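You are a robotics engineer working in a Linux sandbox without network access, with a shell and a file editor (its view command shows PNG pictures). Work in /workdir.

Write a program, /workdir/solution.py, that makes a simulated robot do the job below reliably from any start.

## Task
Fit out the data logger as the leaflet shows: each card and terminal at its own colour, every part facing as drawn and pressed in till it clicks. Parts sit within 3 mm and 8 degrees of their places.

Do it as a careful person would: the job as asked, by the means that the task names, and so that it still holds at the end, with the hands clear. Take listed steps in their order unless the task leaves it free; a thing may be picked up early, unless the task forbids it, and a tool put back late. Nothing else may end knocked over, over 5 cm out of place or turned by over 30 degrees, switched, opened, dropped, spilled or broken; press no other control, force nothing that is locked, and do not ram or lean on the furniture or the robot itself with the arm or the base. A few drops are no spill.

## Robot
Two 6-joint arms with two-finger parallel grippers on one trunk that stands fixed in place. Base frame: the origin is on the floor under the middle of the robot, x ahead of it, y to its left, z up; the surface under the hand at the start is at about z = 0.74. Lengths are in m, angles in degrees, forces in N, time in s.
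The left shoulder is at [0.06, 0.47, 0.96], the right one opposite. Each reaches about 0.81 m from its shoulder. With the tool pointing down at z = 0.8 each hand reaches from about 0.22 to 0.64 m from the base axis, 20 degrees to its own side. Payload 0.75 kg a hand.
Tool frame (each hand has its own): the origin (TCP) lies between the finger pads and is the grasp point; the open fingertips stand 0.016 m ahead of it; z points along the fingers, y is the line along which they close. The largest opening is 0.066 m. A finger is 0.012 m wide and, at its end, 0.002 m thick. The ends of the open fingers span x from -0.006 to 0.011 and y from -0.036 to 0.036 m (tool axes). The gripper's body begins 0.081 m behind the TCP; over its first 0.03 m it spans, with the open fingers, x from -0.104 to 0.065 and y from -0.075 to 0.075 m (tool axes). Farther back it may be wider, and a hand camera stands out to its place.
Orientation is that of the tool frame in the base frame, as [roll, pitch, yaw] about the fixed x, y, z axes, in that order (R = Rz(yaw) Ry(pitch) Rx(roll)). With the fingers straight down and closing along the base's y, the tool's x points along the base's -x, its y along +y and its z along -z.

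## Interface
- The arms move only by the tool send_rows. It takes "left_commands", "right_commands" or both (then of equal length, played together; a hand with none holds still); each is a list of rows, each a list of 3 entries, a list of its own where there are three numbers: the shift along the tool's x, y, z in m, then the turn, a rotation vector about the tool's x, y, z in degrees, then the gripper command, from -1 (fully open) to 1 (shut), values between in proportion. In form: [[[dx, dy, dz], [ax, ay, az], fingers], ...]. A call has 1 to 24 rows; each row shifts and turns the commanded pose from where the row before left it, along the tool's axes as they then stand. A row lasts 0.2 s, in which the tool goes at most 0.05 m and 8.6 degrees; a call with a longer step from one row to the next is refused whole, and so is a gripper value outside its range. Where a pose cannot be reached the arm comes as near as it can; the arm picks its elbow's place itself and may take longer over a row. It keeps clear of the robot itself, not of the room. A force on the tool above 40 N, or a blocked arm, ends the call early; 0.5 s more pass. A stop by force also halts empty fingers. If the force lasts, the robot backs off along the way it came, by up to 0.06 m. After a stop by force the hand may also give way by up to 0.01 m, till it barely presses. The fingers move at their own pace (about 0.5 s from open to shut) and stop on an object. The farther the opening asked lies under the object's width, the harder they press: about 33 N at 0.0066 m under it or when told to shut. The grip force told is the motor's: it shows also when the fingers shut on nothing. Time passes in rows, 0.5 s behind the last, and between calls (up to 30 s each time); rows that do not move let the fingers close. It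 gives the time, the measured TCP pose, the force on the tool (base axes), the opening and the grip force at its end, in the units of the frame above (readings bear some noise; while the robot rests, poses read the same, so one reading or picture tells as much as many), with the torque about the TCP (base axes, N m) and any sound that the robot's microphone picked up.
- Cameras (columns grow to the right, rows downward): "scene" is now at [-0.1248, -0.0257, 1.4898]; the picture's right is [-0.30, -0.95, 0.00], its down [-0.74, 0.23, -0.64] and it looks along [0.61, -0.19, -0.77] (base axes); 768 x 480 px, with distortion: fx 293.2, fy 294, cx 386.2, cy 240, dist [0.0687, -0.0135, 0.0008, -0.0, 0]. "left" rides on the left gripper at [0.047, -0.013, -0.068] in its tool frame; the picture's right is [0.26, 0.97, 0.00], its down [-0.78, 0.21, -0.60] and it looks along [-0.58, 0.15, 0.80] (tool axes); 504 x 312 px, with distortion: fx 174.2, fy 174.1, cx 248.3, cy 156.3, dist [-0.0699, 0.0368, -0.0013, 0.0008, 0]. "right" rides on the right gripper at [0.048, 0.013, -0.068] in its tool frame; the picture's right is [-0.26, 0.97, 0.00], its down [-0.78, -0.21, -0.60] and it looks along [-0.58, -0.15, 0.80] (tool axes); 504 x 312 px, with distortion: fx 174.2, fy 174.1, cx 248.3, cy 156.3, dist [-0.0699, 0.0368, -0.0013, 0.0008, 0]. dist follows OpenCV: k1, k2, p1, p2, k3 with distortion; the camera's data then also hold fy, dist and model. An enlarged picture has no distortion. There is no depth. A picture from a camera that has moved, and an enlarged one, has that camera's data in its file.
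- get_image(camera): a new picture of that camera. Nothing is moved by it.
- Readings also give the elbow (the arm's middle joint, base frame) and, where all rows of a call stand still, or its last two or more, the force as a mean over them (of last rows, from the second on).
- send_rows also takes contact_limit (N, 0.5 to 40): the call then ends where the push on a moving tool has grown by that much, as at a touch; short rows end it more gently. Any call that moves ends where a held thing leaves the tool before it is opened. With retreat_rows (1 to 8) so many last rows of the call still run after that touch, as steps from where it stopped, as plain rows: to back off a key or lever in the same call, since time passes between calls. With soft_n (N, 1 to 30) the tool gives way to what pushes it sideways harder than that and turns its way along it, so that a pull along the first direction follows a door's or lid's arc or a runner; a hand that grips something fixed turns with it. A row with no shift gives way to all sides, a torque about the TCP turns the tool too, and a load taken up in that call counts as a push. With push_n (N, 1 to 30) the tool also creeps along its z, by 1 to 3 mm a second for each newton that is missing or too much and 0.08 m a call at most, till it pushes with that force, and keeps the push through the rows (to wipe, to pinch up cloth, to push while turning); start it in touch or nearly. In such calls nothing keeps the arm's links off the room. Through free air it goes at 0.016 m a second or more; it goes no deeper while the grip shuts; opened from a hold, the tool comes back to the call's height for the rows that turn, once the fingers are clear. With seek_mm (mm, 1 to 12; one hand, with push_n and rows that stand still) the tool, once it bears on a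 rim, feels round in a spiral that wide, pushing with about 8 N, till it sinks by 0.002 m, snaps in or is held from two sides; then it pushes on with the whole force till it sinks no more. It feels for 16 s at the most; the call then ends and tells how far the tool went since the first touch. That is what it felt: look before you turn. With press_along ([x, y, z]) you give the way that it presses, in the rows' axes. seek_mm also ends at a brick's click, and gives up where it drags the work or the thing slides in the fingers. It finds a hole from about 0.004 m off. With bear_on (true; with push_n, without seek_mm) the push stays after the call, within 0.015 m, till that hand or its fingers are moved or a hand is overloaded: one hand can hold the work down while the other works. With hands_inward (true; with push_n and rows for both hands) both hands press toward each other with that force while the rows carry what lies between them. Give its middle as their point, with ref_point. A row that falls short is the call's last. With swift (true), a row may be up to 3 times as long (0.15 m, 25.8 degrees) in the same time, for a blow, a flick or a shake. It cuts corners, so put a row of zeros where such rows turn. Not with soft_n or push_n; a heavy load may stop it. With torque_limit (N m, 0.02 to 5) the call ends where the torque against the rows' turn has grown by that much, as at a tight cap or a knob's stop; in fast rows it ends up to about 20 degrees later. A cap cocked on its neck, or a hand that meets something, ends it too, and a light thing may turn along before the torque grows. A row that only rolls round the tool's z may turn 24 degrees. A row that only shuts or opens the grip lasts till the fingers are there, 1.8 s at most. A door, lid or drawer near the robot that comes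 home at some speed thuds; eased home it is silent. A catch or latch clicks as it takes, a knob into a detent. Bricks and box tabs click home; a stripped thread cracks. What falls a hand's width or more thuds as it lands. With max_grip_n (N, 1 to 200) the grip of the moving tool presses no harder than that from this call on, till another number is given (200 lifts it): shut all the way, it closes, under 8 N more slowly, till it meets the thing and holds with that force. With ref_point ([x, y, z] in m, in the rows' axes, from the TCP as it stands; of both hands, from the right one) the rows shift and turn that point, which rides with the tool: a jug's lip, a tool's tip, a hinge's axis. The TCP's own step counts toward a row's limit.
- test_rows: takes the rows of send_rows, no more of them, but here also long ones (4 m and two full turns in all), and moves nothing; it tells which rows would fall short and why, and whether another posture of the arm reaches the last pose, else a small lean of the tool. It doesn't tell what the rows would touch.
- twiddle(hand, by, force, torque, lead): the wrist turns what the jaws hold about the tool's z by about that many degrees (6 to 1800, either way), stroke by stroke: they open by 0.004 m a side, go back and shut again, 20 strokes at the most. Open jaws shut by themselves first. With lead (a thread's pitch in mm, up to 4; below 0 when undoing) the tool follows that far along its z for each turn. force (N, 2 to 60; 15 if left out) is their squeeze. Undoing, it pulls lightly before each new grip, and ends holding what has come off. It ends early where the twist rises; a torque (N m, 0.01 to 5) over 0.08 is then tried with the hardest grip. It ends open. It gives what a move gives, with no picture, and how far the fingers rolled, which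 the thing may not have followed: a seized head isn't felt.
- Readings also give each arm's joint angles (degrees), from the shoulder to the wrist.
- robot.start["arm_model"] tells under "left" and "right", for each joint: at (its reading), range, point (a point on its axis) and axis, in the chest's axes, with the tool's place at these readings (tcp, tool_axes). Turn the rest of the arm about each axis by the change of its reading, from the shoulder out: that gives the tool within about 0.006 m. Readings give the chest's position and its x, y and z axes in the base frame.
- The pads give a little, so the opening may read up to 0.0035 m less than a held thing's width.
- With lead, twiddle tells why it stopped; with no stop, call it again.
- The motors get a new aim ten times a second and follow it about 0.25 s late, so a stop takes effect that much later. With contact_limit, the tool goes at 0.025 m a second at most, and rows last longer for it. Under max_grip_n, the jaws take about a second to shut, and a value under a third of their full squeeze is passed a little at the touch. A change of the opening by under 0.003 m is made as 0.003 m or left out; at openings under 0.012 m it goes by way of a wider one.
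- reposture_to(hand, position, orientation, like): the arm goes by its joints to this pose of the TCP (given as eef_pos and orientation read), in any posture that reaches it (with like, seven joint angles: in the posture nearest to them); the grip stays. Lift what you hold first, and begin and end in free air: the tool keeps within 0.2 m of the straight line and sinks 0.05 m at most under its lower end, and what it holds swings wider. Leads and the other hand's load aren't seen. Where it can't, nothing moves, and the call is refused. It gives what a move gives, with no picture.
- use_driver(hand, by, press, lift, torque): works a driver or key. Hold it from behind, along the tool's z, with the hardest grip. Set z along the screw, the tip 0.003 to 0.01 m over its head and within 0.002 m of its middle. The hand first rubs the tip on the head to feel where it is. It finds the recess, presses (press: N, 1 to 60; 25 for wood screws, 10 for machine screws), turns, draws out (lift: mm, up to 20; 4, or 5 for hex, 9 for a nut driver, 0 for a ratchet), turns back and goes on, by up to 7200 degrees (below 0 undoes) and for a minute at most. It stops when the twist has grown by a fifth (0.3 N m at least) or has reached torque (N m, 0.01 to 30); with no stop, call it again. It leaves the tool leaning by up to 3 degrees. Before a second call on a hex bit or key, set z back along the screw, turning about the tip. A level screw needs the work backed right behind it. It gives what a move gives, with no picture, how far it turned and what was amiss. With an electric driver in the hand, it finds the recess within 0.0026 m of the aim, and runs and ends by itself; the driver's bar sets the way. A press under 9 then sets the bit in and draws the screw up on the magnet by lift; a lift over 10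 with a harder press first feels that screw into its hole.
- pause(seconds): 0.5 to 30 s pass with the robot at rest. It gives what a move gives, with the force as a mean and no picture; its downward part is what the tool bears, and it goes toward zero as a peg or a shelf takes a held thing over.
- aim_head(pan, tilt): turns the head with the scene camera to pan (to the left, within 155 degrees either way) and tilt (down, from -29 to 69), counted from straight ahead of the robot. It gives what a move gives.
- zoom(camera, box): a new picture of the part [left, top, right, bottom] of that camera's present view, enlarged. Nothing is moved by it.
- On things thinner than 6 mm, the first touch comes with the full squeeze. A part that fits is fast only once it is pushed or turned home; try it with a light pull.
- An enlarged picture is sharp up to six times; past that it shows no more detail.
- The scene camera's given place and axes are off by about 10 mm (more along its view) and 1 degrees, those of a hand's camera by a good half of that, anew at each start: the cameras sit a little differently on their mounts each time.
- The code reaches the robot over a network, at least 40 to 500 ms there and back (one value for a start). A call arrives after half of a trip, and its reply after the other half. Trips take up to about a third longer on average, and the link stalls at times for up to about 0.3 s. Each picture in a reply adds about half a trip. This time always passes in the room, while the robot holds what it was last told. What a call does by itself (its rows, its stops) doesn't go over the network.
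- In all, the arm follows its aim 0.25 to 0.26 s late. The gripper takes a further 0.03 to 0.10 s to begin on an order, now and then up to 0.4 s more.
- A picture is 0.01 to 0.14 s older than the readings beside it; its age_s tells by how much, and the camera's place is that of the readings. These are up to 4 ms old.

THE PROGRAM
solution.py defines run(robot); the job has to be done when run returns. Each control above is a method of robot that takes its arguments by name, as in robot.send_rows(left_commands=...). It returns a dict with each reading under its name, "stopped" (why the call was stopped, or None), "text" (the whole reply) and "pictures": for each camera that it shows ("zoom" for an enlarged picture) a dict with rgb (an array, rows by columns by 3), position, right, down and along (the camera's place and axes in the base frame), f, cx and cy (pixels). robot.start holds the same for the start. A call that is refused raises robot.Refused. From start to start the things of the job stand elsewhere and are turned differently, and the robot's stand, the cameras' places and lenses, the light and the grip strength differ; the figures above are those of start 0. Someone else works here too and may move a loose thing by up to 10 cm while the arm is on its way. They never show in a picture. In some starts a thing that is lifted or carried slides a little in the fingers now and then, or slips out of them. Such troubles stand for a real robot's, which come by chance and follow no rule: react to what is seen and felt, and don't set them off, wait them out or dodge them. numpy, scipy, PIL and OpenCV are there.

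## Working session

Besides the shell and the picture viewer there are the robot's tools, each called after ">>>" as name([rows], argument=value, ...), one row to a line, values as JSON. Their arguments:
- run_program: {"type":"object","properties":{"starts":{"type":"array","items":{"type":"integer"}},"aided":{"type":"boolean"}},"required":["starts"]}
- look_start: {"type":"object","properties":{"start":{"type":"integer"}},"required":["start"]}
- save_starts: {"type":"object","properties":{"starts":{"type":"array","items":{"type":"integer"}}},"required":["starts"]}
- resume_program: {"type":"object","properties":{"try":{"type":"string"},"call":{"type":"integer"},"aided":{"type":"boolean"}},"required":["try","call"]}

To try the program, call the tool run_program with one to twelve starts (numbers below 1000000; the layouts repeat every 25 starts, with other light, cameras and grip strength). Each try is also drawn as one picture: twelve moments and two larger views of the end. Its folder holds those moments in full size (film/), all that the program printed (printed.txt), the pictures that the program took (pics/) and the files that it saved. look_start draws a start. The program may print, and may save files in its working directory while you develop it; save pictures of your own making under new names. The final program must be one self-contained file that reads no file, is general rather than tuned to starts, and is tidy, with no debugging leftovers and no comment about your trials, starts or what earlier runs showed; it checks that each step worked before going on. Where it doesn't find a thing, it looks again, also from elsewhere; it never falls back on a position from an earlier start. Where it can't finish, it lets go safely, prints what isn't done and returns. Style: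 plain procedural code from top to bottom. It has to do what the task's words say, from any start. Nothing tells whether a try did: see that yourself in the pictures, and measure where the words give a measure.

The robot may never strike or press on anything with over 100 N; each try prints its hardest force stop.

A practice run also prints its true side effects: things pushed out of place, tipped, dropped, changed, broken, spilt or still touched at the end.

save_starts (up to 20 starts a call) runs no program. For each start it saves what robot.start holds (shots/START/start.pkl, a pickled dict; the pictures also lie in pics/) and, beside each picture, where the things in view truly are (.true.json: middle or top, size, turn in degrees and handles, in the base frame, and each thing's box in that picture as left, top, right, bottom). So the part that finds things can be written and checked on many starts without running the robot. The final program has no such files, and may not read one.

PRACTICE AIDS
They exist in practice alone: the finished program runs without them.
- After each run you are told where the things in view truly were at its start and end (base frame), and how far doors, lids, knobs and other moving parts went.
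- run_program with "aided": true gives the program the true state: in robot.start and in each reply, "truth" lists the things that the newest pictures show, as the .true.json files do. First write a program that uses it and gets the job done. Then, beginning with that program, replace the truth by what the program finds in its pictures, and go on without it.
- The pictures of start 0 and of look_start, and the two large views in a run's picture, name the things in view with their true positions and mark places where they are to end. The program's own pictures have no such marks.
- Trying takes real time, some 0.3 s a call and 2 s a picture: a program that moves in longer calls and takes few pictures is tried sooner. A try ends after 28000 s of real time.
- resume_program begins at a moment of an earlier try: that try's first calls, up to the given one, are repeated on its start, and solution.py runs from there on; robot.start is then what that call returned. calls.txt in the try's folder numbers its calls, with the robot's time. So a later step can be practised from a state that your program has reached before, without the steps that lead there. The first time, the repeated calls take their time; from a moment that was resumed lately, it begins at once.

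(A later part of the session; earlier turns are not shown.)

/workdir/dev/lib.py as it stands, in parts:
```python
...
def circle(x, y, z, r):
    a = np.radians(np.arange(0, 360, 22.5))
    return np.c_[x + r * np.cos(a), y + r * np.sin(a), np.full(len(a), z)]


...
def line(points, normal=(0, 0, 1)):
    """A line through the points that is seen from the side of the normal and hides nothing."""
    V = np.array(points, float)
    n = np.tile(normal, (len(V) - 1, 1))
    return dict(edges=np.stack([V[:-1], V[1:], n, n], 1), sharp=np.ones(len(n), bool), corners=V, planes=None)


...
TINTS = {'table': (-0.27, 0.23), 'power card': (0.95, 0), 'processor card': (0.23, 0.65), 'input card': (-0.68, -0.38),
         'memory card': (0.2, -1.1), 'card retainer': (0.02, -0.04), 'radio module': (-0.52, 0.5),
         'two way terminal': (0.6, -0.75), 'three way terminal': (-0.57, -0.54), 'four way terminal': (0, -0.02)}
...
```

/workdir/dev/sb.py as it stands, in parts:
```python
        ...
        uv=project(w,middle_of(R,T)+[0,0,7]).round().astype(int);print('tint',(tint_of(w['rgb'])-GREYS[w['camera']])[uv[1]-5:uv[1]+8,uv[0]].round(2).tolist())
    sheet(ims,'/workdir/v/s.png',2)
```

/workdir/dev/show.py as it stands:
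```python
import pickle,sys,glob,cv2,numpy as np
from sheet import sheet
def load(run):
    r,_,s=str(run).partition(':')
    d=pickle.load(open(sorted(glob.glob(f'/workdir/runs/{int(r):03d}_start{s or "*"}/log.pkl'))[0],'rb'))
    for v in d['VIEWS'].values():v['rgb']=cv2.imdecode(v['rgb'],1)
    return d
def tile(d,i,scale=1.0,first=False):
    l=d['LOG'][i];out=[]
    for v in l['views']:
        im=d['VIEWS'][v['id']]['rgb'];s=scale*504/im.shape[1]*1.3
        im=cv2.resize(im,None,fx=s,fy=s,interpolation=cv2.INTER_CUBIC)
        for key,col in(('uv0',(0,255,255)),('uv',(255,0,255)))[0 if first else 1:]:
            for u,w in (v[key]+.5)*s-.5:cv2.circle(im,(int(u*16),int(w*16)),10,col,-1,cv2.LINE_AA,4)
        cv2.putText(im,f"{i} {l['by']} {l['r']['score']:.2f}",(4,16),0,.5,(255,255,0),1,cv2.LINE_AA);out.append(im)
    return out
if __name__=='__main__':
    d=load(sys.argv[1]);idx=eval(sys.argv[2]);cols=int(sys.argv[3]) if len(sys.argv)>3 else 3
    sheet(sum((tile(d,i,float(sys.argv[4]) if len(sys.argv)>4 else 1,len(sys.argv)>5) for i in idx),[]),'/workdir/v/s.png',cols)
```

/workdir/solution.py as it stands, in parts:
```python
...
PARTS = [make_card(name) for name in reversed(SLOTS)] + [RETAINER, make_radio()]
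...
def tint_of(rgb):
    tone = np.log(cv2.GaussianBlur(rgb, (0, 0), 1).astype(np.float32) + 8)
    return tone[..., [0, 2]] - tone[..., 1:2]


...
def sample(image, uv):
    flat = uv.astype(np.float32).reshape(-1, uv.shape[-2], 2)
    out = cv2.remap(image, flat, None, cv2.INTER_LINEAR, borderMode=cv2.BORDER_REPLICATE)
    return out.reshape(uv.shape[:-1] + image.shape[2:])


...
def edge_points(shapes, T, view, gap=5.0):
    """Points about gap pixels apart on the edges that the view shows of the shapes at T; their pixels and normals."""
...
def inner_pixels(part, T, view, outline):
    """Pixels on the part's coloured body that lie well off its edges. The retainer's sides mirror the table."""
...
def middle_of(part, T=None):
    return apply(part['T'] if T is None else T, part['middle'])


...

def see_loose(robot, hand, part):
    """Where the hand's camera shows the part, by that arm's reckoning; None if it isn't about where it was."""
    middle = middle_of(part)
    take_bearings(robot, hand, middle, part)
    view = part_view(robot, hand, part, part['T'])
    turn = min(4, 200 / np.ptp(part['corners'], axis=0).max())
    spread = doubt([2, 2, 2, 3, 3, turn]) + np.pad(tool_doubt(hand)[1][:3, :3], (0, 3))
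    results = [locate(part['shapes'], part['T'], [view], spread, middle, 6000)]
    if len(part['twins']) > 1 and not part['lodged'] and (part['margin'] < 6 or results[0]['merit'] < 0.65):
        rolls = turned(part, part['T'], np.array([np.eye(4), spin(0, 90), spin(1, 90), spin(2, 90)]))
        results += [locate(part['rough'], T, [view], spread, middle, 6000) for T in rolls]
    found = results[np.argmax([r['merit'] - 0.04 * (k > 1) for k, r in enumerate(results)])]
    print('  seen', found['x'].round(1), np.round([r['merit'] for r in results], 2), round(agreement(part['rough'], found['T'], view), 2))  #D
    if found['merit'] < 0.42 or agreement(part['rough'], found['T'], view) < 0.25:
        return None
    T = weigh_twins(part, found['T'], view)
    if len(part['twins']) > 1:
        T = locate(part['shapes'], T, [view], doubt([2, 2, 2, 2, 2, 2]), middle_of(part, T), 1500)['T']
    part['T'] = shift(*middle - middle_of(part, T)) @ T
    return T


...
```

```bash
cd /workdir; cat src/c_vision.py; sed -n 80,191p src/e_see.py
```

```text
# ---------------------------------------------------------------- laying shapes on pictures

def camera_pose(picture):
    axes = np.c_[picture['right'], picture['down'], picture['along']]
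    return pose(Rotation.from_matrix(axes).as_matrix(), np.array(picture['position']) * 1000)


def tone_of(rgb):
    return cv2.GaussianBlur(np.log(rgb.astype(np.float32) + 25), (0, 0), 0.8)


def tint_of(rgb):
    tone = np.log(cv2.GaussianBlur(rgb, (0, 0), 1).astype(np.float32) + 8)
    return tone[..., [0, 2]] - tone[..., 1:2]


def flow_of(tone, grain):
    """The edges at each pixel as a vector at twice their angle, of length near 1 where they are clear."""
    dx, dy = cv2.Sobel(tone, cv2.CV_32F, 1, 0) / 4, cv2.Sobel(tone, cv2.CV_32F, 0, 1) / 4
    xx, xy, yy = (dx * dx).sum(2), (dx * dy).sum(2), (dy * dy).sum(2)
    return (np.dstack([xx - yy, 2 * xy]) / (xx + yy + grain ** 2)[..., None]).astype(np.float32)


def make_view(camera, picture, T, cover=()):
    """An enlarged picture, taken from T with the shapes of cover in the way, made ready for finding edges."""
    rgb = np.ascontiguousarray(picture['rgb'])
    tone = tone_of(rgb)
    grain = 2.0 * np.median(norm(tone[2:] - tone[:-2], axis=2)) + 0.01
    return dict(camera=camera, rgb=rgb, tone=tone, grain=grain, flow=flow_of(tone, 2 * grain), T=T, cover=list(cover),
                f=float(picture['f']), c=np.array([picture['cx'], picture['cy']], float))


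def project(view, P):
    Q = apply(inv(view['T']), P)
    return Q[..., :2] / np.maximum(Q[..., 2:], 1e-3) * view['f'] + view['c']


def inside(view, uv, margin=4):
    height, width = view['rgb'].shape[:2]
    return (uv > margin).all(-1) & (uv < [width - 1 - margin, height - 1 - margin]).all(-1)


def sample(image, uv):
    flat = uv.astype(np.float32).reshape(-1, uv.shape[-2], 2)
    out = cv2.remap(image, flat, None, cv2.INTER_LINEAR, borderMode=cv2.BORDER_REPLICATE)
    return out.reshape(uv.shape[:-1] + image.shape[2:])


def hidden(P, eye, shapes):
    """Which of the points P lie behind or in one of the solids, seen from the eye."""
    out = np.zeros(len(P), bool)
    ray = P - eye
    length = norm(ray, axis=1)
    for s in shapes:
        if s['planes'] is None:
            continue
        low, high = s['corners'].min(0), s['corners'].max(0)
        middle = (low + high) / 2 - eye
        along = np.clip(ray @ middle / length ** 2, 0, 1)
        near = np.flatnonzero(~out & (norm(along[:, None] * ray - middle, axis=1) < norm(high - low) / 2))
        if len(near):
            a = s['planes'][:, :3] @ eye + s['planes'][:, 3] + 0.01
            b = ray[near] @ s['planes'][:, :3].T
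            t = -a / np.where(np.abs(b) < 1e-9, 1e-9, b)
            out[near] = np.where(b <= -1e-9, t, 0).max(1).clip(0) < np.where(b > -1e-9, t, 1).min(1).clip(None, 1)
    return out


def edge_points(shapes, T, view, gap=5.0):
    """Points about gap pixels apart on the edges that the view shows of the shapes at T; their pixels and normals."""
    edges = np.concatenate([s['edges'] for s in shapes])
    sharp = np.concatenate([s['sharp'] for s in shapes])
    eye = apply(inv(T), view['T'][:3, 3])
    facing = (unit(eye - edges[:, 0])[:, None] * edges[:, 2:]).sum(2)
    index = np.flatnonzero(np.where(sharp, facing.max(1) > 0.03, facing[:, 0] * facing[:, 1] < 0))
    a, b = edges[index, 0], edges[index, 1]
    steps = norm(np.cross(b - a, unit(a + b - 2 * eye)), axis=1) * view['f'] / norm((a + b) / 2 - eye, axis=1) / gap
    marks = np.arange(0.5, steps.sum())
    k = np.searchsorted(np.cumsum(steps), marks)
    part = (np.cumsum(steps)[k] - marks) / steps[k]
    P, way = a[k] + (b - a)[k] * part[:, None], unit(b - a)[k]
    uv = project(view, apply(T, P))
    keep = np.flatnonzero(inside(view, uv))
    lifted = P[keep] + 0.3 * unit(eye - P[keep])
    keep = keep[~hidden(lifted, eye, shapes) & ~hidden(apply(T, lifted), view['T'][:3, 3], view['cover'])]
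    tangent = unit(project(view, apply(T, P[keep] + 0.1 * way[keep])) - uv[keep])
    view['last'] = index[k][keep], part[keep]  #D
    return P[keep], uv[keep], tangent[:, ::-1] * [1, -1]


def find_edges(view, uv, normal, reach):
    """For each point the offsets along its normal of the steps in colour near it, and how clear they are."""
    offsets = np.arange(-reach - 2, reach + 2.1, 1.0)
    across = uv[:, None] + offsets[:, None] * normal[:, None]
    along = normal[:, None, ::-1] * [1, -1]
    profile = sum(sample(view['tone'], across + k * along) for k in (-2, -1, 0, 1, 2)) / 5
    slope = norm(profile[:, 2:] - profile[:, :-2], axis=2)
    a, b, c = slope[:, :-2], slope[:, 1:-1], slope[:, 2:]
    peak = (b >= a) & (b > c)
    place = offsets[2:-2] + np.where(peak, 0.5 * (c - a) / np.maximum(2 * b - a - c, 1e-6), 0)
    clear = peak * b ** 3 / (b ** 3 + view['grain'] ** 3)
    return place, clear * (0.5 + 0.5 * b / (b + 4 * view['grain']))


def fit(shapes, T, views, spread, pivot, x, reaches=(6, 3)):
    """Refines the nudge x of T till the shapes' edges lie on those of the views.

    Gives the nudge, the share of the edges that were found, and the information matrix."""
    prior = inv(spread)
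    score, H = 0.0, prior
    for reach in reaches:
        sets = [(view, *edge_points(shapes, nudged(T, x, pivot), view)) for view in views]
        sets = [(view, P, uv, normal, *find_edges(view, uv, normal, reach)) for view, P, uv, normal in sets
                if len(P) > 8]
        if not sets:
            return x, 0.0, prior
        for blur in np.geomspace(reach / 2, max(0.8, reach / 6), 6):
            H, g, hits = prior.copy(), -prior @ x, []
            for view, P, first, normal, place, clear in sets:
                X = apply(nudged(T, x, pivot), P)
                uv = project(view, X)
                gaps = place - ((uv - first) * normal).sum(1)[:, None]
                pulls = clear * np.exp(-0.5 * (gaps / blur) ** 2)
                total = pulls.sum(1)
                gap, weight = (pulls * gaps).sum(1) / (total + 1e-9), total / (total + 0.15) / (3 * blur ** 2)
                depth = (X - view['T'][:3, 3]) @ view['T'][:3, 2]
                d = np.c_[normal * view['f'], -((uv - view['c']) * normal).sum(1)] @ view['T'][:3, :3].T
                J = np.c_[d, np.radians(np.cross(X - pivot - x[:3], d))] / depth[:, None]
                H += J.T @ (J * weight[:, None])
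                g += J.T @ (gap * weight)
                hits.append(pulls.max(1))
            x = x + np.linalg.solve(H, g)
            score = np.concatenate(hits).mean()
    return x, score, H


def edge_hits(view, uv, normal):
    """How well the view shows an edge at each of these pixels."""
    place, clear = find_edges(view, uv, normal, 2)
    return (clear * np.exp(-0.5 * place ** 2)).max(1)


def evidence(shapes, T, view):
    """How many more of the shapes' edge points the view shows than it lacks, roughly."""
    _, uv, normal = edge_points(shapes, T, view, 2.0)
    return (edge_hits(view, uv, normal) - 0.3).sum() if len(uv) > 7 else 0.0


def agreement(shapes, T, view):
    """How well a close view shows the shapes at T, by those edges that it would not show without them.

    The edges of their main direction count for no more than the rest."""
    _, uv, normal = edge_points(shapes, T, view, 2.0)
    shown = len(uv) / (len(edge_points(shapes, T, dict(view, cover=[]), 2.0)[0]) + 1)
    fresh = view['known'].query(np.c_[uv, 2 * doubled(normal)])[0] > 2.2
    if fresh.sum() < 25:
        return 0.0
    hits, ways = edge_hits(view, uv[fresh], normal[fresh]), doubled(normal[fresh])
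    alike = ways @ ways.T > 0.7
    main = alike[alike.sum(1).argmax()]
    return np.sqrt(hits[main].sum() * hits[~main].sum() / (main.sum() + 2) / ((~main).sum() + 2)) * min(0.4 + shown, 1)


def doubled(normal):
    """Directions in the form of a view's flow, in which opposite ones are the same."""
    return np.c_[normal[:, 0] ** 2 - normal[:, 1] ** 2, 2 * normal[:, 0] * normal[:, 1]].astype(np.float32)


def locate(shapes, T, views, spread, pivot, count=4000):
    """Searches the poses near T, within the covariance spread about the pivot, for the one that the views show."""
    sets = []
    for view in views:
        P, uv, normal = edge_points(shapes, T, view, 3.0)
        chosen = RANDOM.permutation(len(P))[:160]
        if len(P) > 8:
            sets.append((view, P[chosen], doubled(normal[chosen])))
    if not sets:
        return dict(T=T, x=np.zeros(6), score=0.0, merit=0.0, H=inv(spread))
    root = np.linalg.cholesky(spread)
    view, P, _ = sets[0]
    trial = project(view, apply(nudged(T, RANDOM.normal(size=(50, 6)) @ root.T, pivot), P))
    scatter = np.median(norm(trial - np.median(trial, 0), axis=2))
    best = np.zeros((1, 6))
    for size, keep in ((1.3, 60), (0.4, 30), (0.15, count)):
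        Z = best[RANDOM.integers(len(best), size=count)] + size * RANDOM.normal(size=(count, 6))
        poses, blur = nudged(T, Z @ root.T, pivot), float(np.clip(size * scatter / 6, 1.2, 8))
        merit = sum((sample(cv2.GaussianBlur(view['flow'], (0, 0), blur), project(view, apply(poses, P))) * way)
                    .sum(2).mean(1) for view, P, way in sets)
        best = Z[np.argsort(-merit * np.exp(-0.004 * (Z ** 2).sum(1)))[:keep]]
    pixels = project(sets[0][0], apply(nudged(T, best[:400] @ root.T, pivot), sets[0][1]))
    fresh, results = np.ones(len(pixels), bool), [fit(shapes, T, views, spread, pivot, np.zeros(6))]
    while fresh.any() and len(results) < 4:
        k = fresh.argmax()
        fresh &= norm(pixels - pixels[k], axis=2).mean(1) > 3
        results.append(fit(shapes, T, views, spread, pivot, root @ best[k]))
    merit, x, score, H = max(((r[1] - 0.002 * r[0] @ inv(spread) @ r[0], *r) for r in results), key=first_of)
    return dict(T=nudged(T, x, pivot), x=x, score=score, merit=merit, H=H)


        print('  chassis', found['T'][:3, 3].round(1), turn_of(found['T']).round(1), round(found['score'], 2))  #D
        if found['score'] > 0.4:
            T, eye = found['T'], WORLD['head'][:3, 3]
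            tilted = Rotation.align_vectors([[0, 0, 1]], [T[:3, 2]])[0].as_rotvec(degrees=True)
            level = nudged(np.eye(4), np.r_[0, 0, 0, 0.7 * tilted], eye)
            middle = apply(level, T[:3, 3])
            WORLD['chassis'] = shift(middle[0], middle[1], TABLE + JIG) @ spin(2, turn_of(T)[2])
            WORLD['scene'] = WORLD['chassis'] @ inv(T)
            note_grey(dict(view, T=WORLD['scene'] @ view['T']))
            return True
    return False


def track_chassis(robot):
    """Looks whether the jig, which stands loose, has been pushed aside, and takes along what is on it."""
    before = WORLD['chassis']
    middle = before[:3, 3]
    view = dict(scene_view(robot, middle + [0, 20, 20], 4), cover=loose_shapes())
    found = dict(T=before, score=0.0)
    for way, turn, count in ((4, 1, 3000), (35, 5, 25000), (4, 1, 3000)):
        if found['score'] < 0.45:
            spread = doubt([way, way, 0.1, 0.03, 0.03, turn])
            found = locate(standing_shapes(), found['T'], [view], spread, middle, count)
    x = np.r_[(found['T'] - before)[:2, 3], 0, 0, 0, turn_of(found['T'] @ inv(before))[2]]
    if found['score'] > 0.35 and norm(x * [1, 1, 0, 0, 0, 3]) > 1.5:
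        print('  jig moved', x.round(1), round(found['score'], 2))  #D
        WORLD['chassis'] = nudged(before, x, middle)
        for part in PARTS:
            if part['T'] is not None and (np.abs(apply(inv(before), middle_of(part))[:2] + [8, 0]) < [120, 300]).all():
                part['T'] = nudged(part['T'], x, middle)
        for arm in ARMS.values():
            arm['doubt'][6:, 6:] += np.outer(x[:3], x[:3]) / max(norm(x[:3]) / 5, 1) ** 2


def take_bearings(robot, hand, point, but=None):
    """Corrects what is known of the arm's errors by where its camera sees the fixture round the point."""
    arm, view = ARMS[hand], hand_view(robot, hand, point, 1.6)
    cover = loose_shapes(but)
    if arm['held']:
        cover += moved(arm['held']['shapes'], tool_now(hand) @ arm['hold'])
    shapes, covered = standing_shapes(but), dict(view, cover=view['cover'] + cover)
    if len(edge_points(shapes, WORLD['chassis'], covered)[0]) < 250:
        return False
    known = arm['doubt']
    for pushed in (0, 8):
        arm['doubt'] = known + np.diag([0, 0, 0, 0, 0, 0, 1, 1, 0.1]) * pushed ** 2
        J, spread = tool_doubt(hand)
        found = locate(shapes, WORLD['chassis'], [covered], spread, tool_now(hand)[:3, 3],
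                       20000 if np.trace(spread) > 120 else 3000)
        print('  bearings', hand, found['x'].round(1), round(found['score'], 2), 'prior', np.sqrt(np.diag(spread)).round(1))  #D
        if found['score'] > 0.35:
            break
    else:
        arm['doubt'] = known
        return False
    if (np.abs(apply(inv(WORLD['chassis']), point)[:2]) < [68, 100]).all():  # the chassis has play in its jig
        shapes = [s for s in shapes if (np.abs(s['corners'][:, :2]) < [69, 101]).all()]
        x, _, H = fit(shapes, WORLD['chassis'], [covered], spread, tool_now(hand)[:3, 3], found['x'])
        if np.abs(x - found['x']).max() > 0.4: print('  chassis alone', (x - found['x']).round(1))  #D
        found.update(T=nudged(WORLD['chassis'], x, tool_now(hand)[:3, 3]), H=H)
    if hand not in GREYS:
        note_grey(dict(view, T=WORLD['chassis'] @ inv(found['T']) @ view['T']))
    true = WORLD['chassis'] @ inv(found['T']) @ tool_now(hand)
    gain = arm['doubt'] @ J.T @ inv(J @ arm['doubt'] @ J.T)
    for _ in range(3):
        now = tool_now(hand)
        arm['error'] = arm['error'] + gain @ np.r_[true[:3, 3] - now[:3, 3], turn_of(true @ inv(now))]
    learnt = J @ arm['doubt'] @ J.T - inv(found['H']) * 4 - doubt([0.3] * 3 + [0.15] * 3)
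    arm['doubt'] = arm['doubt'] - gain @ learnt @ gain.T
    return True


def part_view(robot, camera, part, T):
    """A close view of the part at T, with the other things that may be in the way."""
    if camera == 'scene':
        view = scene_view(robot, middle_of(part, T), 6)
    else:
        eye = tool_now(camera) @ ARMS[camera]['mount']
        rays = unit(apply(inv(eye) @ T, part['corners']))
        middle = unit(rays.min(0) + rays.max(0))
        times = np.clip(0.75 * middle[2] ** 2 / (norm(rays - middle, axis=1).max() + 0.05), 1.2, 4)
        view = hand_view(robot, camera, apply(eye, 100 * middle), times)
    others = moved(standing_shapes(part) + PRINT, WORLD['chassis']) + loose_shapes(part)
    _, uv, normal = edge_points(others, np.eye(4), view, 1.5)
    return dict(view, cover=view['cover'] + others[1:], known=cKDTree(np.c_[uv, 2 * doubled(normal)]))


def see_held(robot, hand):
    """Finds how the part sits in the fingers, between which it may have slid and swung. Tells whether it was seen.

    A pose farther from the last one has to fit clearly better."""
    arm = ARMS[hand]
    part, view = arm['held'], part_view(robot, hand, arm['held'], tool_now(hand) @ arm['hold'])
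    tool = tool_now(hand)
    found, narrow = dict(score=0.0, merit=0.0), doubt([1, 0.3, 1, 0.5, 2, 0.5], tool)
    for play in (0.2, 1, 3):
        spread = doubt(np.minimum(play, [9, 1, 9, 1, 9, 1]) * [1.5, 0.6, 1.5, 1.5, 3, 1.5], tool)
        trial = locate(part['shapes'], tool @ arm['hold'], [view], spread, apply(tool, TIP), int(2500 * play))
        for _ in range(3):
            if norm(trial['x']) > 1.5:
                again = locate(part['shapes'], trial['T'], [view], narrow, apply(tool, TIP), 800)
                trial = again if again['score'] > trial['score'] - 0.01 else dict(trial, x=np.zeros(6))
        print('  held', np.r_[apply(inv(tool) @ trial['T'] @ inv(arm['hold']), TIP) - TIP, turn_of(inv(tool) @ trial['T'] @ inv(arm['hold']))].round(1), round(trial['score'], 2))  #D
        trial['merit'] = trial['score'] - 0.009 * max(apart(trial['T'], tool @ arm['hold']) - 4, 0)
        found = trial if trial['merit'] > found['merit'] + 0.03 else found
        if found['score'] > 0.6 and play >= 1:
            break
    if found['score'] > 0.4:
        arm['hold'] = inv(tool) @ found['T']
    return found['score'] > 0.4
```

```bash
cd /workdir; sed -n 30,139p src/b_things.py; sed -n 130,313p src/f_plan.py
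```

```text
    for y in (86, -46):
        shapes += [rod(44, y, 5, BOARD, 82.1), loft(circle(44, y, 82.1, 2.5), circle(44, y, 88.3, 2.5),
                                                    circle(44, y, 89.3, 1.5))]
    for ways, y in SOCKETS.values():
        shapes += pocket(-50, y, 6.4, 3.75 * ways + 0.4, 2, BOARD, 29.3, 1)
    return shapes + pocket(28, -76, 15.4, 10.4, 2, BOARD, 26.8, 1)


def grips_across(axis, width, points, cost=0.0):
    """Tool poses in a part's frame that close along one of its axes with the fingertips at one of the points."""
    across = (spin(2, 90), np.eye(4), spin(0, 90))[axis]
    return [(shift(*p) @ across @ spin(1, angle) @ spin(2, flip) @ shift(*-TIP), width, cost)
            for p in points for angle in range(0, 360, 6) for flip in (0, 180)]


def resting(shapes, middle, up):
    """The pose in which a part lies on the plane z = 0 with that side up and its middle over the origin."""
    T = pose(Rotation.align_vectors([[0, 0, 1]], [unit(np.array(up, float))])[0].as_matrix()) @ shift(*-middle)
    return shift(z=-min(apply(T, s['corners'])[:, 2].min() for s in shapes)) @ T


def make_part(name, shapes, middle, homes, depth, grips, ups, presses, catch=(0, 0, -1000)):
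    """The first of the shapes has the part's colour. homes: where it may end. depth: how far it goes in. ups: the
    sides that can lie up. presses: where a finger presses it home. catch: where a push must aim not to wedge it.
    rough: the shapes by which it is looked for. twins: the turns that leave those the same, and that only its holes
    tell apart."""
    middle = np.array(middle, float)
    return dict(name=name, shapes=shapes, middle=middle, homes=homes, depth=depth, presses=presses, catch=catch,
                grips=np.array([g[0] for g in grips]), widths=np.array([g[1] for g in grips]),
                costs=np.array([g[2] for g in grips]), rests=[resting(shapes, middle, up) for up in ups],
                corners=np.concatenate([s['corners'] for s in shapes] + [[middle]]), rough=shapes, twins=[np.eye(4)],
                T=None, lodged=False, done=False, votes=[], margin=np.inf)


def make_card(name):
    shapes = [pebble(-28, 4, -7, 7, 56, 74, 2), box(-35, 35, -0.8, 0.8, 5.4, 60), box(-5, 25, -0.8, 0.8, 0, 5.4),
              mark(ring(-25.5, 1.5, -4, 4, 74.1))]
    grips = [grip for grip in grips_across(1, 14, [(-1, 0, 62)]) if grip[0][0, 2] > 0.1]
    grips += grips_across(1, 14, [(-8, 0, 62)], 0.4) + grips_across(1, 14, [(-18, 0, 62)], 1.5)
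    grips += grips_across(0, 32, [(-12, 0, 66)], 3.0)
    grips = [(G, width, cost + (G[2, 0] < 0)) for G, width, cost in grips]  # the camera sees it better from above
    return make_part(name, shapes, (-4, 0, 48), [shift(20, SLOTS[name], BOARD)], 24.7, grips,
                     [(0, 1, 0.1), (0, -1, 0.1)], [(-3, 0, 74)], (10, 0, 5))


def make_retainer():
    holes = [mark(circle(0, y, 10, 2.7)) for y in (-66, 66)]
    shapes = [box(-7, 7, -73, 73, 0, 10, 3)] + holes + moved(holes, shift(z=10) @ spin(1, 180))
    turns = [np.eye(4)] + [shift(z=5) @ spin(axis, 180) @ shift(z=-5) for axis in range(3)]
    grips = sum((grips_across(0, 14, [(0, y, 5)], (y / 45) ** 2) for y in (-66, -54, -40, -20, 0, 20, 40, 54, 66)), [])
    return make_part('card retainer', shapes, (0, 0, 5), [shift(44, 20, 82.1) @ T for T in turns], 7.2, grips,
                     [(0, 0, 1), (1, 0, 0)], [(0, 0, 10), (0, -50, 10), (0, 50, 10)])


def make_radio():
    antenna = loft(circle(11, 0, 24.2, 2.9), circle(11, 0, 25.7, 3.9), circle(11, 0, 47, 3.9), circle(11, 0, 48.5, 2.9))
    shapes = [pebble(-18, 18, -12, 12, 7.3, 19.4, 2), box(-15, 15, -10, 10, 0, 7.3), box(-14, 4, -9, 9, 19.4, 20.4),
              rod(11, 0, 2.9, 19.4, 24.2), antenna]
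    grips = grips_across(0, 36, [(0, 0, 12.5)]) + grips_across(1, 24, [(0, 0, 12.5)])
    grips += grips_across(2, 20.4, [(-6, 0, 10.2)], 1.0)
    grips += [(shift(11, 0, z) @ spin(2, a) @ G, width, cost) for z in (35, 43) for a in range(0, 180, 10)
              for G, width, cost in grips_across(0, 8, [(0, 0, 0)], 5.0) if G[2, 2] < -0.3]
    return make_part('radio module', shapes, (0, 0, 12), [shift(28, -76, BOARD)], 5.2, grips,
                     [(0, 0, 1), (0, 1, 0), (0, -1, 0), (1, 0, 0), (-1, 0, 0)], [(-4, 0, 20.4)])


def make_terminal(name):
    ways, y = SOCKETS[name]
    w = 3.75 * ways
    shapes = [loft(ring(-5.3, 5.3, 0.7 - w, w - 0.7, 0), ring(-6, 6, -w, w, 0.7), ring(-6, 6, -w, w, 20)),
              box(-4, 6, -w, w, 20, 23)]
    for s in shapes:
        real = (s['edges'][:, :2, 2] != 20).any(1) | (s['edges'][:, :2, 0] < 0).all(1)
        s.update(edges=s['edges'][real], sharp=s['sharp'][real])
    holes = []
    for place in 7.5 * np.arange(ways) - w + 3.75:
        screw, entry = mark(circle(1, place, 23, 2.65)), mark(ring(10.8, 14.1, place - 1.5, place + 1.5, 6))
        holes += [screw] + moved([entry], spin(1, -90))
    grips = grips_across(1, 2 * w, [(0, 0, 14)]) + grips_across(0, 12, [(0, 0, 14)], 0.5)
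    grips += grips_across(2, 23, [(0.5, 0, 11.5)], 0.5)
    part = make_part(name, shapes + holes, (0, 0, 11.5), [shift(-50, y, BOARD)], 7.7, grips,
                     [(0, 0, 1), (1, 0, 0), (0, 1, 0)], [(1, 0, 23)])
    turns = [spin(0, a) @ spin(2, b) for a in range(0, 360, 90 if ways == 3 else 180) for b in (0, 180)]
    return dict(part, rough=[box(-6, 6, -w, w, 0, 23)], holes=holes, twins=shift(z=11.5) @ turns @ shift(z=-11.5))


FIXTURE = fixture_shapes()
PRINT = [mark(ring(-124.2 - d, 108.2 + d, -296.5 - d, 296.5 + d, 0, 6)) for d in (-0.8, 0.8)]  # the jig's border
PRINT += [mark(circle(-117, y, 0, 3)) for y in range(-66, 67, 2)]  # and its lettering
RETAINER = make_retainer()
PARTS = [make_card(name) for name in reversed(SLOTS)] + [RETAINER, make_radio()]
PARTS += [make_terminal(name) for name in SOCKETS]
CARD_PLACES = np.array([shift(y=y) for y in RACK] + [shift(20, y, BOARD + 6) for y in SLOTS.values()])  # unclicked
WORLD = {'chassis': None, 'scene': np.eye(4), 'clicks': 0}


def standing_shapes(but=None):
    """In the chassis' frame: the fixture and those parts that stand in it."""
    shapes = list(FIXTURE)
    for part in PARTS:
        if part is not but and part['lodged']:
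            shapes += moved(part['shapes'], inv(WORLD['chassis']) @ part['T'])
    return shapes


def loose_shapes(but=None):
    return [s for part in PARTS if part is not but and part['T'] is not None and not part['lodged']
            for s in moved(part['shapes'], part['T'])]


def plan(part, shunned, early=False):
    """The first move of the best way home for the part: hand, grip, its skew and where to. Early, it stops on the way.

    A skewed grip reaches farther, since the closing fingers turn the part, but it is too unsure to go home with."""
    maps = height_maps(part)
    places = list(WORLD['chassis'] @ np.array(part['homes']))
    homes = len(places)
    skews = SKEWS[:1] if part['lodged'] else SKEWS
    start = np.array([grip_costs(part, maps, part['T'], spare_for(skew), skew) for skew in skews])
    for hand, grip in shunned:
        alike = np.abs(part['grips'] - part['grips'][grip])[:, :3, :3].max((1, 2)) < 0.3
        start[:, list(SIDE).index(hand) * len(alike) + np.flatnonzero(alike)] += 2
    onward = 1.5 * np.array([grip_costs(part, maps, T, 6) for T in places])
    if (occupant(places[0], part) or part) is not part:
        return None
    if early or (start[0] + onward).min() > 7:
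        stops = resting_places(part, maps)
        places += [T for T, _ in stops]
        costs = np.array([grip_costs(part, maps, T, 12) + extra / 2 for T, extra in stops]).reshape(-1, start.shape[1])
        left = np.full(len(costs), np.inf)
        for _ in range(3):
            left = 5 + (costs + np.r_[onward, costs + left[:, None]].min(0)).min(1)
        onward = np.r_[onward, costs + left[:, None]]
    total = onward + np.array([start[0] + (np.inf if early else 0)] * homes + [start.min(0)] * (len(places) - homes))
    place, choice = np.unravel_index(total.argmin(), total.shape)
    skew = skews[start[:, choice].argmin() if place >= homes else 0]
    print('  plan', part['name'], total.min().round(1), start[:, choice].min().round(1), skew, 'home' if place < homes else places[place][:3, 3].round())  #D
    if np.isinf(total.min()):
        return None
    side, grip = divmod(choice, len(part['grips']))
    print('   ', list(SIDE)[side], 'tips', apply(part['grips'][grip], TIP).round(), 'closing', part['grips'][grip][:3, 1].round(), 'along', (part['T'] @ part['grips'][grip])[:3, 2].round(2), (places[place] @ part['grips'][grip])[:3, 2].round(2), 'x up', (part['T'] @ part['grips'][grip])[2, 0].round(2))  #D
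    return list(SIDE)[side], grip, skew, places[place]


def fingertips_at(maps, points, least_lean):
    """The cost, the hand and the tool's pose that best bring a corner of the shut fingertips to each of the points;
    and that corner, which the pose has at the origin."""
    tools = np.concatenate([leaning(np.arange(0, 360, 15), lean, flip)
                            for lean in range(least_lean, 61, 10) for flip in (0, 180)])
    tips = np.where(tools[:, 2, :1] < 0, [7.5, 0, 16], [-2.3, 0, 16])
    tools[:, :3, 3] = -np.einsum('nij,nj->ni', tools[:, :3, :3], tips)
    costs = np.array([np.mean([strain(maps, hand, shift(*point) @ tools, 0) for point in points], 0) for hand in SIDE])
    side, k = np.unravel_index(costs.argmin(), costs.shape)
    return costs.min(), list(SIDE)[side], tools[k], tips[k]


def on_edge(bar):
    return abs(bar['T'][2, 2]) < 0.6


def drags(bar):
    """Where a fingertip can bear on the bar, the way it may go from there, and the poses that the bar passes through.

    Lying flat, the bar is towed by one end and trails behind: lengthwise by a hole, or crosswise toward the robot by
    its far edge, since the fingertip would slip off the top. On its narrow side, it is toppled."""
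    T, middle, found = bar['T'], middle_of(bar), []
    for end in (-1, 1):
        heading = np.degrees(np.arctan2(end * T[1, 1], end * T[0, 1]))
        if on_edge(bar):
            for way in 20 * spin(2, [heading - 90, heading + 90])[:, :3, 0]:
                fallen = shift(*middle + 0.6 * way) @ spin(2, heading - 90) @ shift(z=-1)
                found.append((middle + 45 * end * T[:3, 1] + [0, 0, 7], way, fallen[None]))
            continue
        hole = middle + 66 * end * T[:3, 1] + 5 * np.sign(T[2, 2]) * T[:3, 2]
        for angle, length in product(range(-90, 91, 10), (50, 80, 110, 140)):
            way, gone = spin(2, heading + angle)[:3, 0], np.linspace(0, length, 7)
            lag = 2 * np.degrees(np.arctan(np.tan(np.radians(angle) / 2) * np.exp(-gone / 100)))
            passed = pose(spin(2, heading + angle - lag - 90)[:, :3, :3], hole + np.outer(gone, way))
            hook = spin(2, heading)[:3, :3] @ [-14, -15 * np.sign(angle), 0] * (abs(angle) > 35)
            if way[0] < 0 or not hook.any():
                found.append((hole + hook, length * way, passed @ shift(0, -66, -10)))
    return found


def plan_drag(bar):
    """Where the bar lies out of the grips' reach, the drag that helps most: its point, its way, the bar's pose after
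    it, and the hand with its tool's pose and fingertip. Else None."""
    maps = height_maps(bar)
    ground = cv2.erode(maps[0], np.ones((5, 5)))
    sole = np.c_[np.tile([-7, 7], 15), np.repeat(np.linspace(-73, 73, 15), 2), np.zeros(30)]
    best = min(grip_costs(bar, maps, bar['T'], spare_for(skew), skew).min() for skew in SKEWS[:5]), None
    print('  drag? cost', round(best[0], 1))  #D
    for point, way, passed in drags(bar) if best[0] > 7 else []:
        gaps = above(ground, apply(passed, sole)).min(1)
        if gaps.min() > min(gaps[0], 0) - 3.5 and gaps[-1] > -4:
            T = shift(z=-gaps[-1]) @ passed[-1]
            cost = min(20, *[grip_costs(bar, maps, T, spare_for(skew), skew).min() for skew in SKEWS[:5]])
            effort, *finger = fingertips_at(maps, point + [0, 0, 2] + [0 * way, way], 45 if on_edge(bar) else 30)
            effort += on_edge(bar) * max(way @ finger[1][:3, 2], 0)  # a finger that leans over the bar holds it up
            best = min(best, (cost + effort / 2 + norm(way) / 200, (point, way, T, *finger)), key=first_of)
    if best[1]: print('  drag', round(best[0], 1), best[1][0].round(), best[1][1].round(), best[1][4][:3, 2].round(2))  #D
    return best[1]


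def plan_turn(bar):
    """How to turn the bar over: the hand, a grip near one end, and the bar's poses from standing on its other end
    down to lying on its other face. None if there is no room for that."""
    maps, best = height_maps(bar), (np.inf, None)
    start = grip_costs(bar, maps, bar['T'], spare_for(SKEWS[0]))
    up, along = np.sign(bar['T'][2, 2]), apply(bar['grips'], TIP)[:, 1]
    for (flat, _), end in product(resting_places(bar, maps), (-1, 1)):
        foot = shift(0, -73 * end, 5 + 5 * up)
        poses = turned(bar, flat, spin(1, 90 + 90 * up)) @ foot @ spin(0, -up * end * np.arange(72, -1, -6)) @ inv(foot)
        path = apply(poses, (0, 54 * end, 5))
        tools = shift(*path[-1] - path[0]) @ poses[0] @ bar['grips']
        costs = start + grip_costs(bar, maps, poses[0], 12) + np.tile(np.where(abs(along - 54 * end) < 1, 0, np.inf), 2)
        costs += np.concatenate([strain(maps, hand, tools, 26) for hand in SIDE])
        side, grip = divmod(costs.argmin(), len(along))
        best = min(best, (costs.min(), (list(SIDE)[side], grip, poses)), key=first_of)
    if best[1]: print('  turn', round(best[0], 1), best[1][0], (bar['T'] @ bar['grips'][best[1][1]])[:3, 2], (best[1][2][0] @ bar['grips'][best[1][1]])[:3, 2], middle_of(bar, best[1][2][0]), middle_of(bar, best[1][2][-1]), best[1][2][-1][:3, 2])  #D
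    return best[1]


def shortfall(maps, hand, route):
    """By how much the arm and what it holds come too near to things at worst, on a route of joint angles.

    Passing close beside a tall thing counts for a little."""
    arm = ARMS[hand]
    q = np.concatenate([route[:1]] + [between(hand, a, b, 8) for a, b in zip(route, route[1:])])
    tools, points = tool_at(hand, q), TIP[None]
    if arm['held']:
        points = apply(arm['hold'], np.linspace(arm['held']['middle'], arm['held']['corners'][::3], 4).reshape(-1, 3))
    near, far = (above(heights, apply(tools, points)).min(1) for heights in maps[1:])
    clear = np.array([np.min([*room(maps, hand, q, arm['width'])] + [near] * bool(arm['held']), 0), far])
    way = np.r_[0, np.cumsum(norm(np.diff(tools[:, :3, 3], axis=0), axis=1))]
    wanted = np.minimum([[35], [10]], np.minimum(clear[:, :1] + way / 3, clear[:, -1:] + (way[-1] - way) / 3) - 4)
    return (wanted - clear).max(1).clip(0) @ [1, 0.1]


def route_to(hand, goal, least):
    """Joint angles that lead to the goal by way of two lifted postures; None if there is no room for any."""
    start, maps, routes = ARMS[hand]['q'], height_maps(ARMS[hand]['held']), []
    lifts = [(lift, bend * lift) for lift in (0, 5, 11, 20, 32) if lift >= least for bend in (0, 0.7)[:1 + (lift > 5)]]
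    for pair in sorted(product(lifts, lifts), key=lambda pair: np.sum(np.multiply(pair, [1, 0.2]))):
        route = np.array([start, start, goal, goal])
        share = np.clip((route[1:3, 1] + 32) / (np.array(pair)[:, 0] + 1e-6), 0, 1)
        route[1:3, 1:3] += share[:, None] * pair * [-1, 1]
        routes.append((shortfall(maps, hand, route), route))
        if routes[-1][0] < 1:
            break
    short, route = min(routes, key=first_of)
    print('  travel', hand, goal.round(), 'lift', (route[1:3, 1:3] - route[[0, 3], 1:3]).round().ravel(), 'short', round(short, 1))  #D
    if short < 25:
        return [q for a, b in zip(route, route[1:])
                for q in np.linspace(a, b, int(np.ceil((np.abs(b - a) / [45, 45, 45, 90, 90, 120]).max())) + 1)[1:]]


def travel(robot, hand, T):
    """Takes the tool to T over whatever stands in the way, by a higher route if one fails. Tells if it is there."""
    goal = joints_for(hand, T)
    if ((goal > LOW) & (goal < HIGH + 4)).all():
        for least in (0, 11, 20):
            anchor(robot, hand)
            route = route_to(hand, goal, least)
            if route is None:
                break
            if all(jump(robot, hand, q) for q in route):
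                return True
    return False


def park(robot, hand):
    """Takes the arm out of the other's way and out of the scene camera's view."""
    for _ in range(3):
        if travel(robot, hand, shift(310, 480 * SIDE[hand], 1030) @ leaning(0, 0)):
            return
        glide(robot, hand, 50)


def vantage(robot, point, facings, distance=1.0):
    """Takes a hand's camera to where it sees the point, from along one of the facings if it can. Gives the hand."""
    tools = np.concatenate([leaning(np.arange(0, 360, 15), lean, flip) for lean in (0, 20, 40) for flip in (0, 180)])
    tools = shift(*point) @ tools @ shift(46 * distance, 0, -70 * distance)
    maps, options = height_maps(), []
    for hand, arm in ARMS.items():
        sight = unit((tools @ arm['mount'])[:, :3, 3] - point)
        costs = strain(maps, hand, shift(z=-20) @ tools, 66) + np.abs(joints_for(hand, tools)[:, 5]) / 150
        costs += 20 * np.maximum(0.6 - (sight @ np.transpose(facings)).max(1), 0)
        options.append((costs.min(), hand, tools[costs.argmin()]))
    cost, hand, T = min(options, key=lambda option: option[0])
    set_fingers(robot, hand, 66)
    return hand if np.isfinite(cost) and travel(robot, hand, T) else None
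```

```bash
cd /workdir/dev; cat > col2.py <<'E'
from pl import *
import solution as S, glob, re
NAMES={p['name']:p for p in PARTS}
out=[]
for f in sorted(glob.glob('/workdir/runs/04[57]_*/log.pkl')+glob.glob('/workdir/runs/05[03]_*/log.pkl')):
    d=pickle.load(open(f,'rb'));G=d['GREYS'];run=f.split('/')[3]
    best={}
    for i,l in enumerate(d['LOG']):
        if l['by'] in('confirm','see_loose') and l['part'] and l['r']['score']>0.66:
            k=(l['views'][0]['id'],l['part'])
            if k not in best or l['r']['score']>d['LOG'][best[k]]['r']['score']:best[k]=i
    for (k,name),i in best.items():
        l=d['LOG'][i];v=dict(d['VIEWS'][k]);v['rgb']=cv2.imdecode(v['rgb'],1);P=NAMES[name]
        if v['camera'] not in G: continue
        view=dict(camera=v['camera'],rgb=v['rgb'],T=l['views'][0]['T'],f=float(v['f']),c=np.array([v['cx'],v['cy']],float),cover=[]);T=l['r']['T']
        outline = edge_points(P['rough'], T, view, 3)[1]
        if len(outline)<10:continue
        uv=inner_pixels(P,T,view,outline)
        t=sample(tint_of(view['rgb']),uv[None])[0]-G[v['camera']]
        out.append(dict(run=run,i=i,name=name,by=l['by'],camera=v['camera'],t=t,score=l['r']['score'],rgb=sample(view['rgb'],uv[None])[0],mid=middle_of(P,T),up=T[2,2]))
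pickle.dump(out,open('col.pkl','wb'));print(len(out))
E
time python3 col2.py
```

```text
1679
real	0m14.566s
user	0m12.662s
sys	0m2.758s
```

```bash
cd /workdir/dev; cat > col3.py <<'E'
from pl import *
import cv2
out=pickle.load(open('col.pkl','rb'))
names=[p['name'] for p in PARTS]
cols=[(0,200,220),(0,160,0),(200,0,160),(0,0,255),(120,120,120),(255,80,0),(0,130,255),(90,220,90),(0,0,0)]
ims=[]
for cam in ('scene','hand'):
    im=np.full((900,900,3),255,np.uint8)
    X=lambda t:(int(450+t[0]*280),int(380-t[1]*280))
    for a in np.arange(-2,2,0.25):
        cv2.line(im,X((a,-2)),X((a,2)),(225,225,225) if abs(a)>.01 else (0,0,0));cv2.line(im,X((-2,a)),X((2,a)),(225,225,225) if abs(a)>.01 else (0,0,0))
    for o in out:
        if (o['camera']=='scene')==(cam=='scene'):
            for t in o['t']:cv2.circle(im,X(t),1,cols[names.index(o['name'])],-1)
    for n,t in TINTS.items():cv2.circle(im,X(t),int(280*(0.08+0.14*norm(t))),(0,0,0),1)
    ims.append(im)
cv2.imwrite('/workdir/v/s.png',np.hstack(ims))
for n in names:
    t0=np.array(TINTS[n])
    for cam in ('scene','hand'):
        L=np.array([np.exp(-.5*(norm(o['t']-t0,axis=1)/(0.08+0.14*norm(t0)))**2).mean() for o in out if o['name']==n and (o['camera']=='scene')==(cam=='scene')])
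        if len(L):print(n,cam,len(L),np.percentile(L,[0,3,10,25,50]).round(2))
E
python3 col3.py
```

```text
memory card scene 14 [0.18 0.19 0.2  0.23 0.29]
memory card hand 62 [0.   0.   0.   0.   0.02]
input card scene 35 [0.21 0.26 0.43 0.52 0.61]
input card hand 51 [0.   0.   0.   0.   0.04]
processor card scene 90 [0.4  0.45 0.51 0.63 0.69]
processor card hand 48 [0. 0. 0. 0. 0.]
power card scene 56 [0.3  0.35 0.47 0.6  0.67]
power card hand 45 [0. 0. 0. 0. 0.]
card retainer scene 173 [0.61 0.89 0.92 0.94 0.97]
card retainer hand 109 [0.   0.14 0.58 0.82 0.92]
radio module scene 96 [0.12 0.31 0.48 0.68 0.85]
radio module hand 43 [0.23 0.25 0.35 0.47 0.54]
two way terminal scene 189 [0.02 0.08 0.19 0.3  0.55]
two way terminal hand 154 [0.   0.01 0.14 0.28 0.68]
three way terminal scene 152 [0.25 0.3  0.37 0.47 0.98]
three way terminal hand 129 [0.4  0.59 0.66 0.75 0.89]
four way terminal scene 152 [0.05 0.31 0.53 0.87 0.97]
four way terminal hand 81 [0.2  0.44 0.55 0.76 0.92]
```

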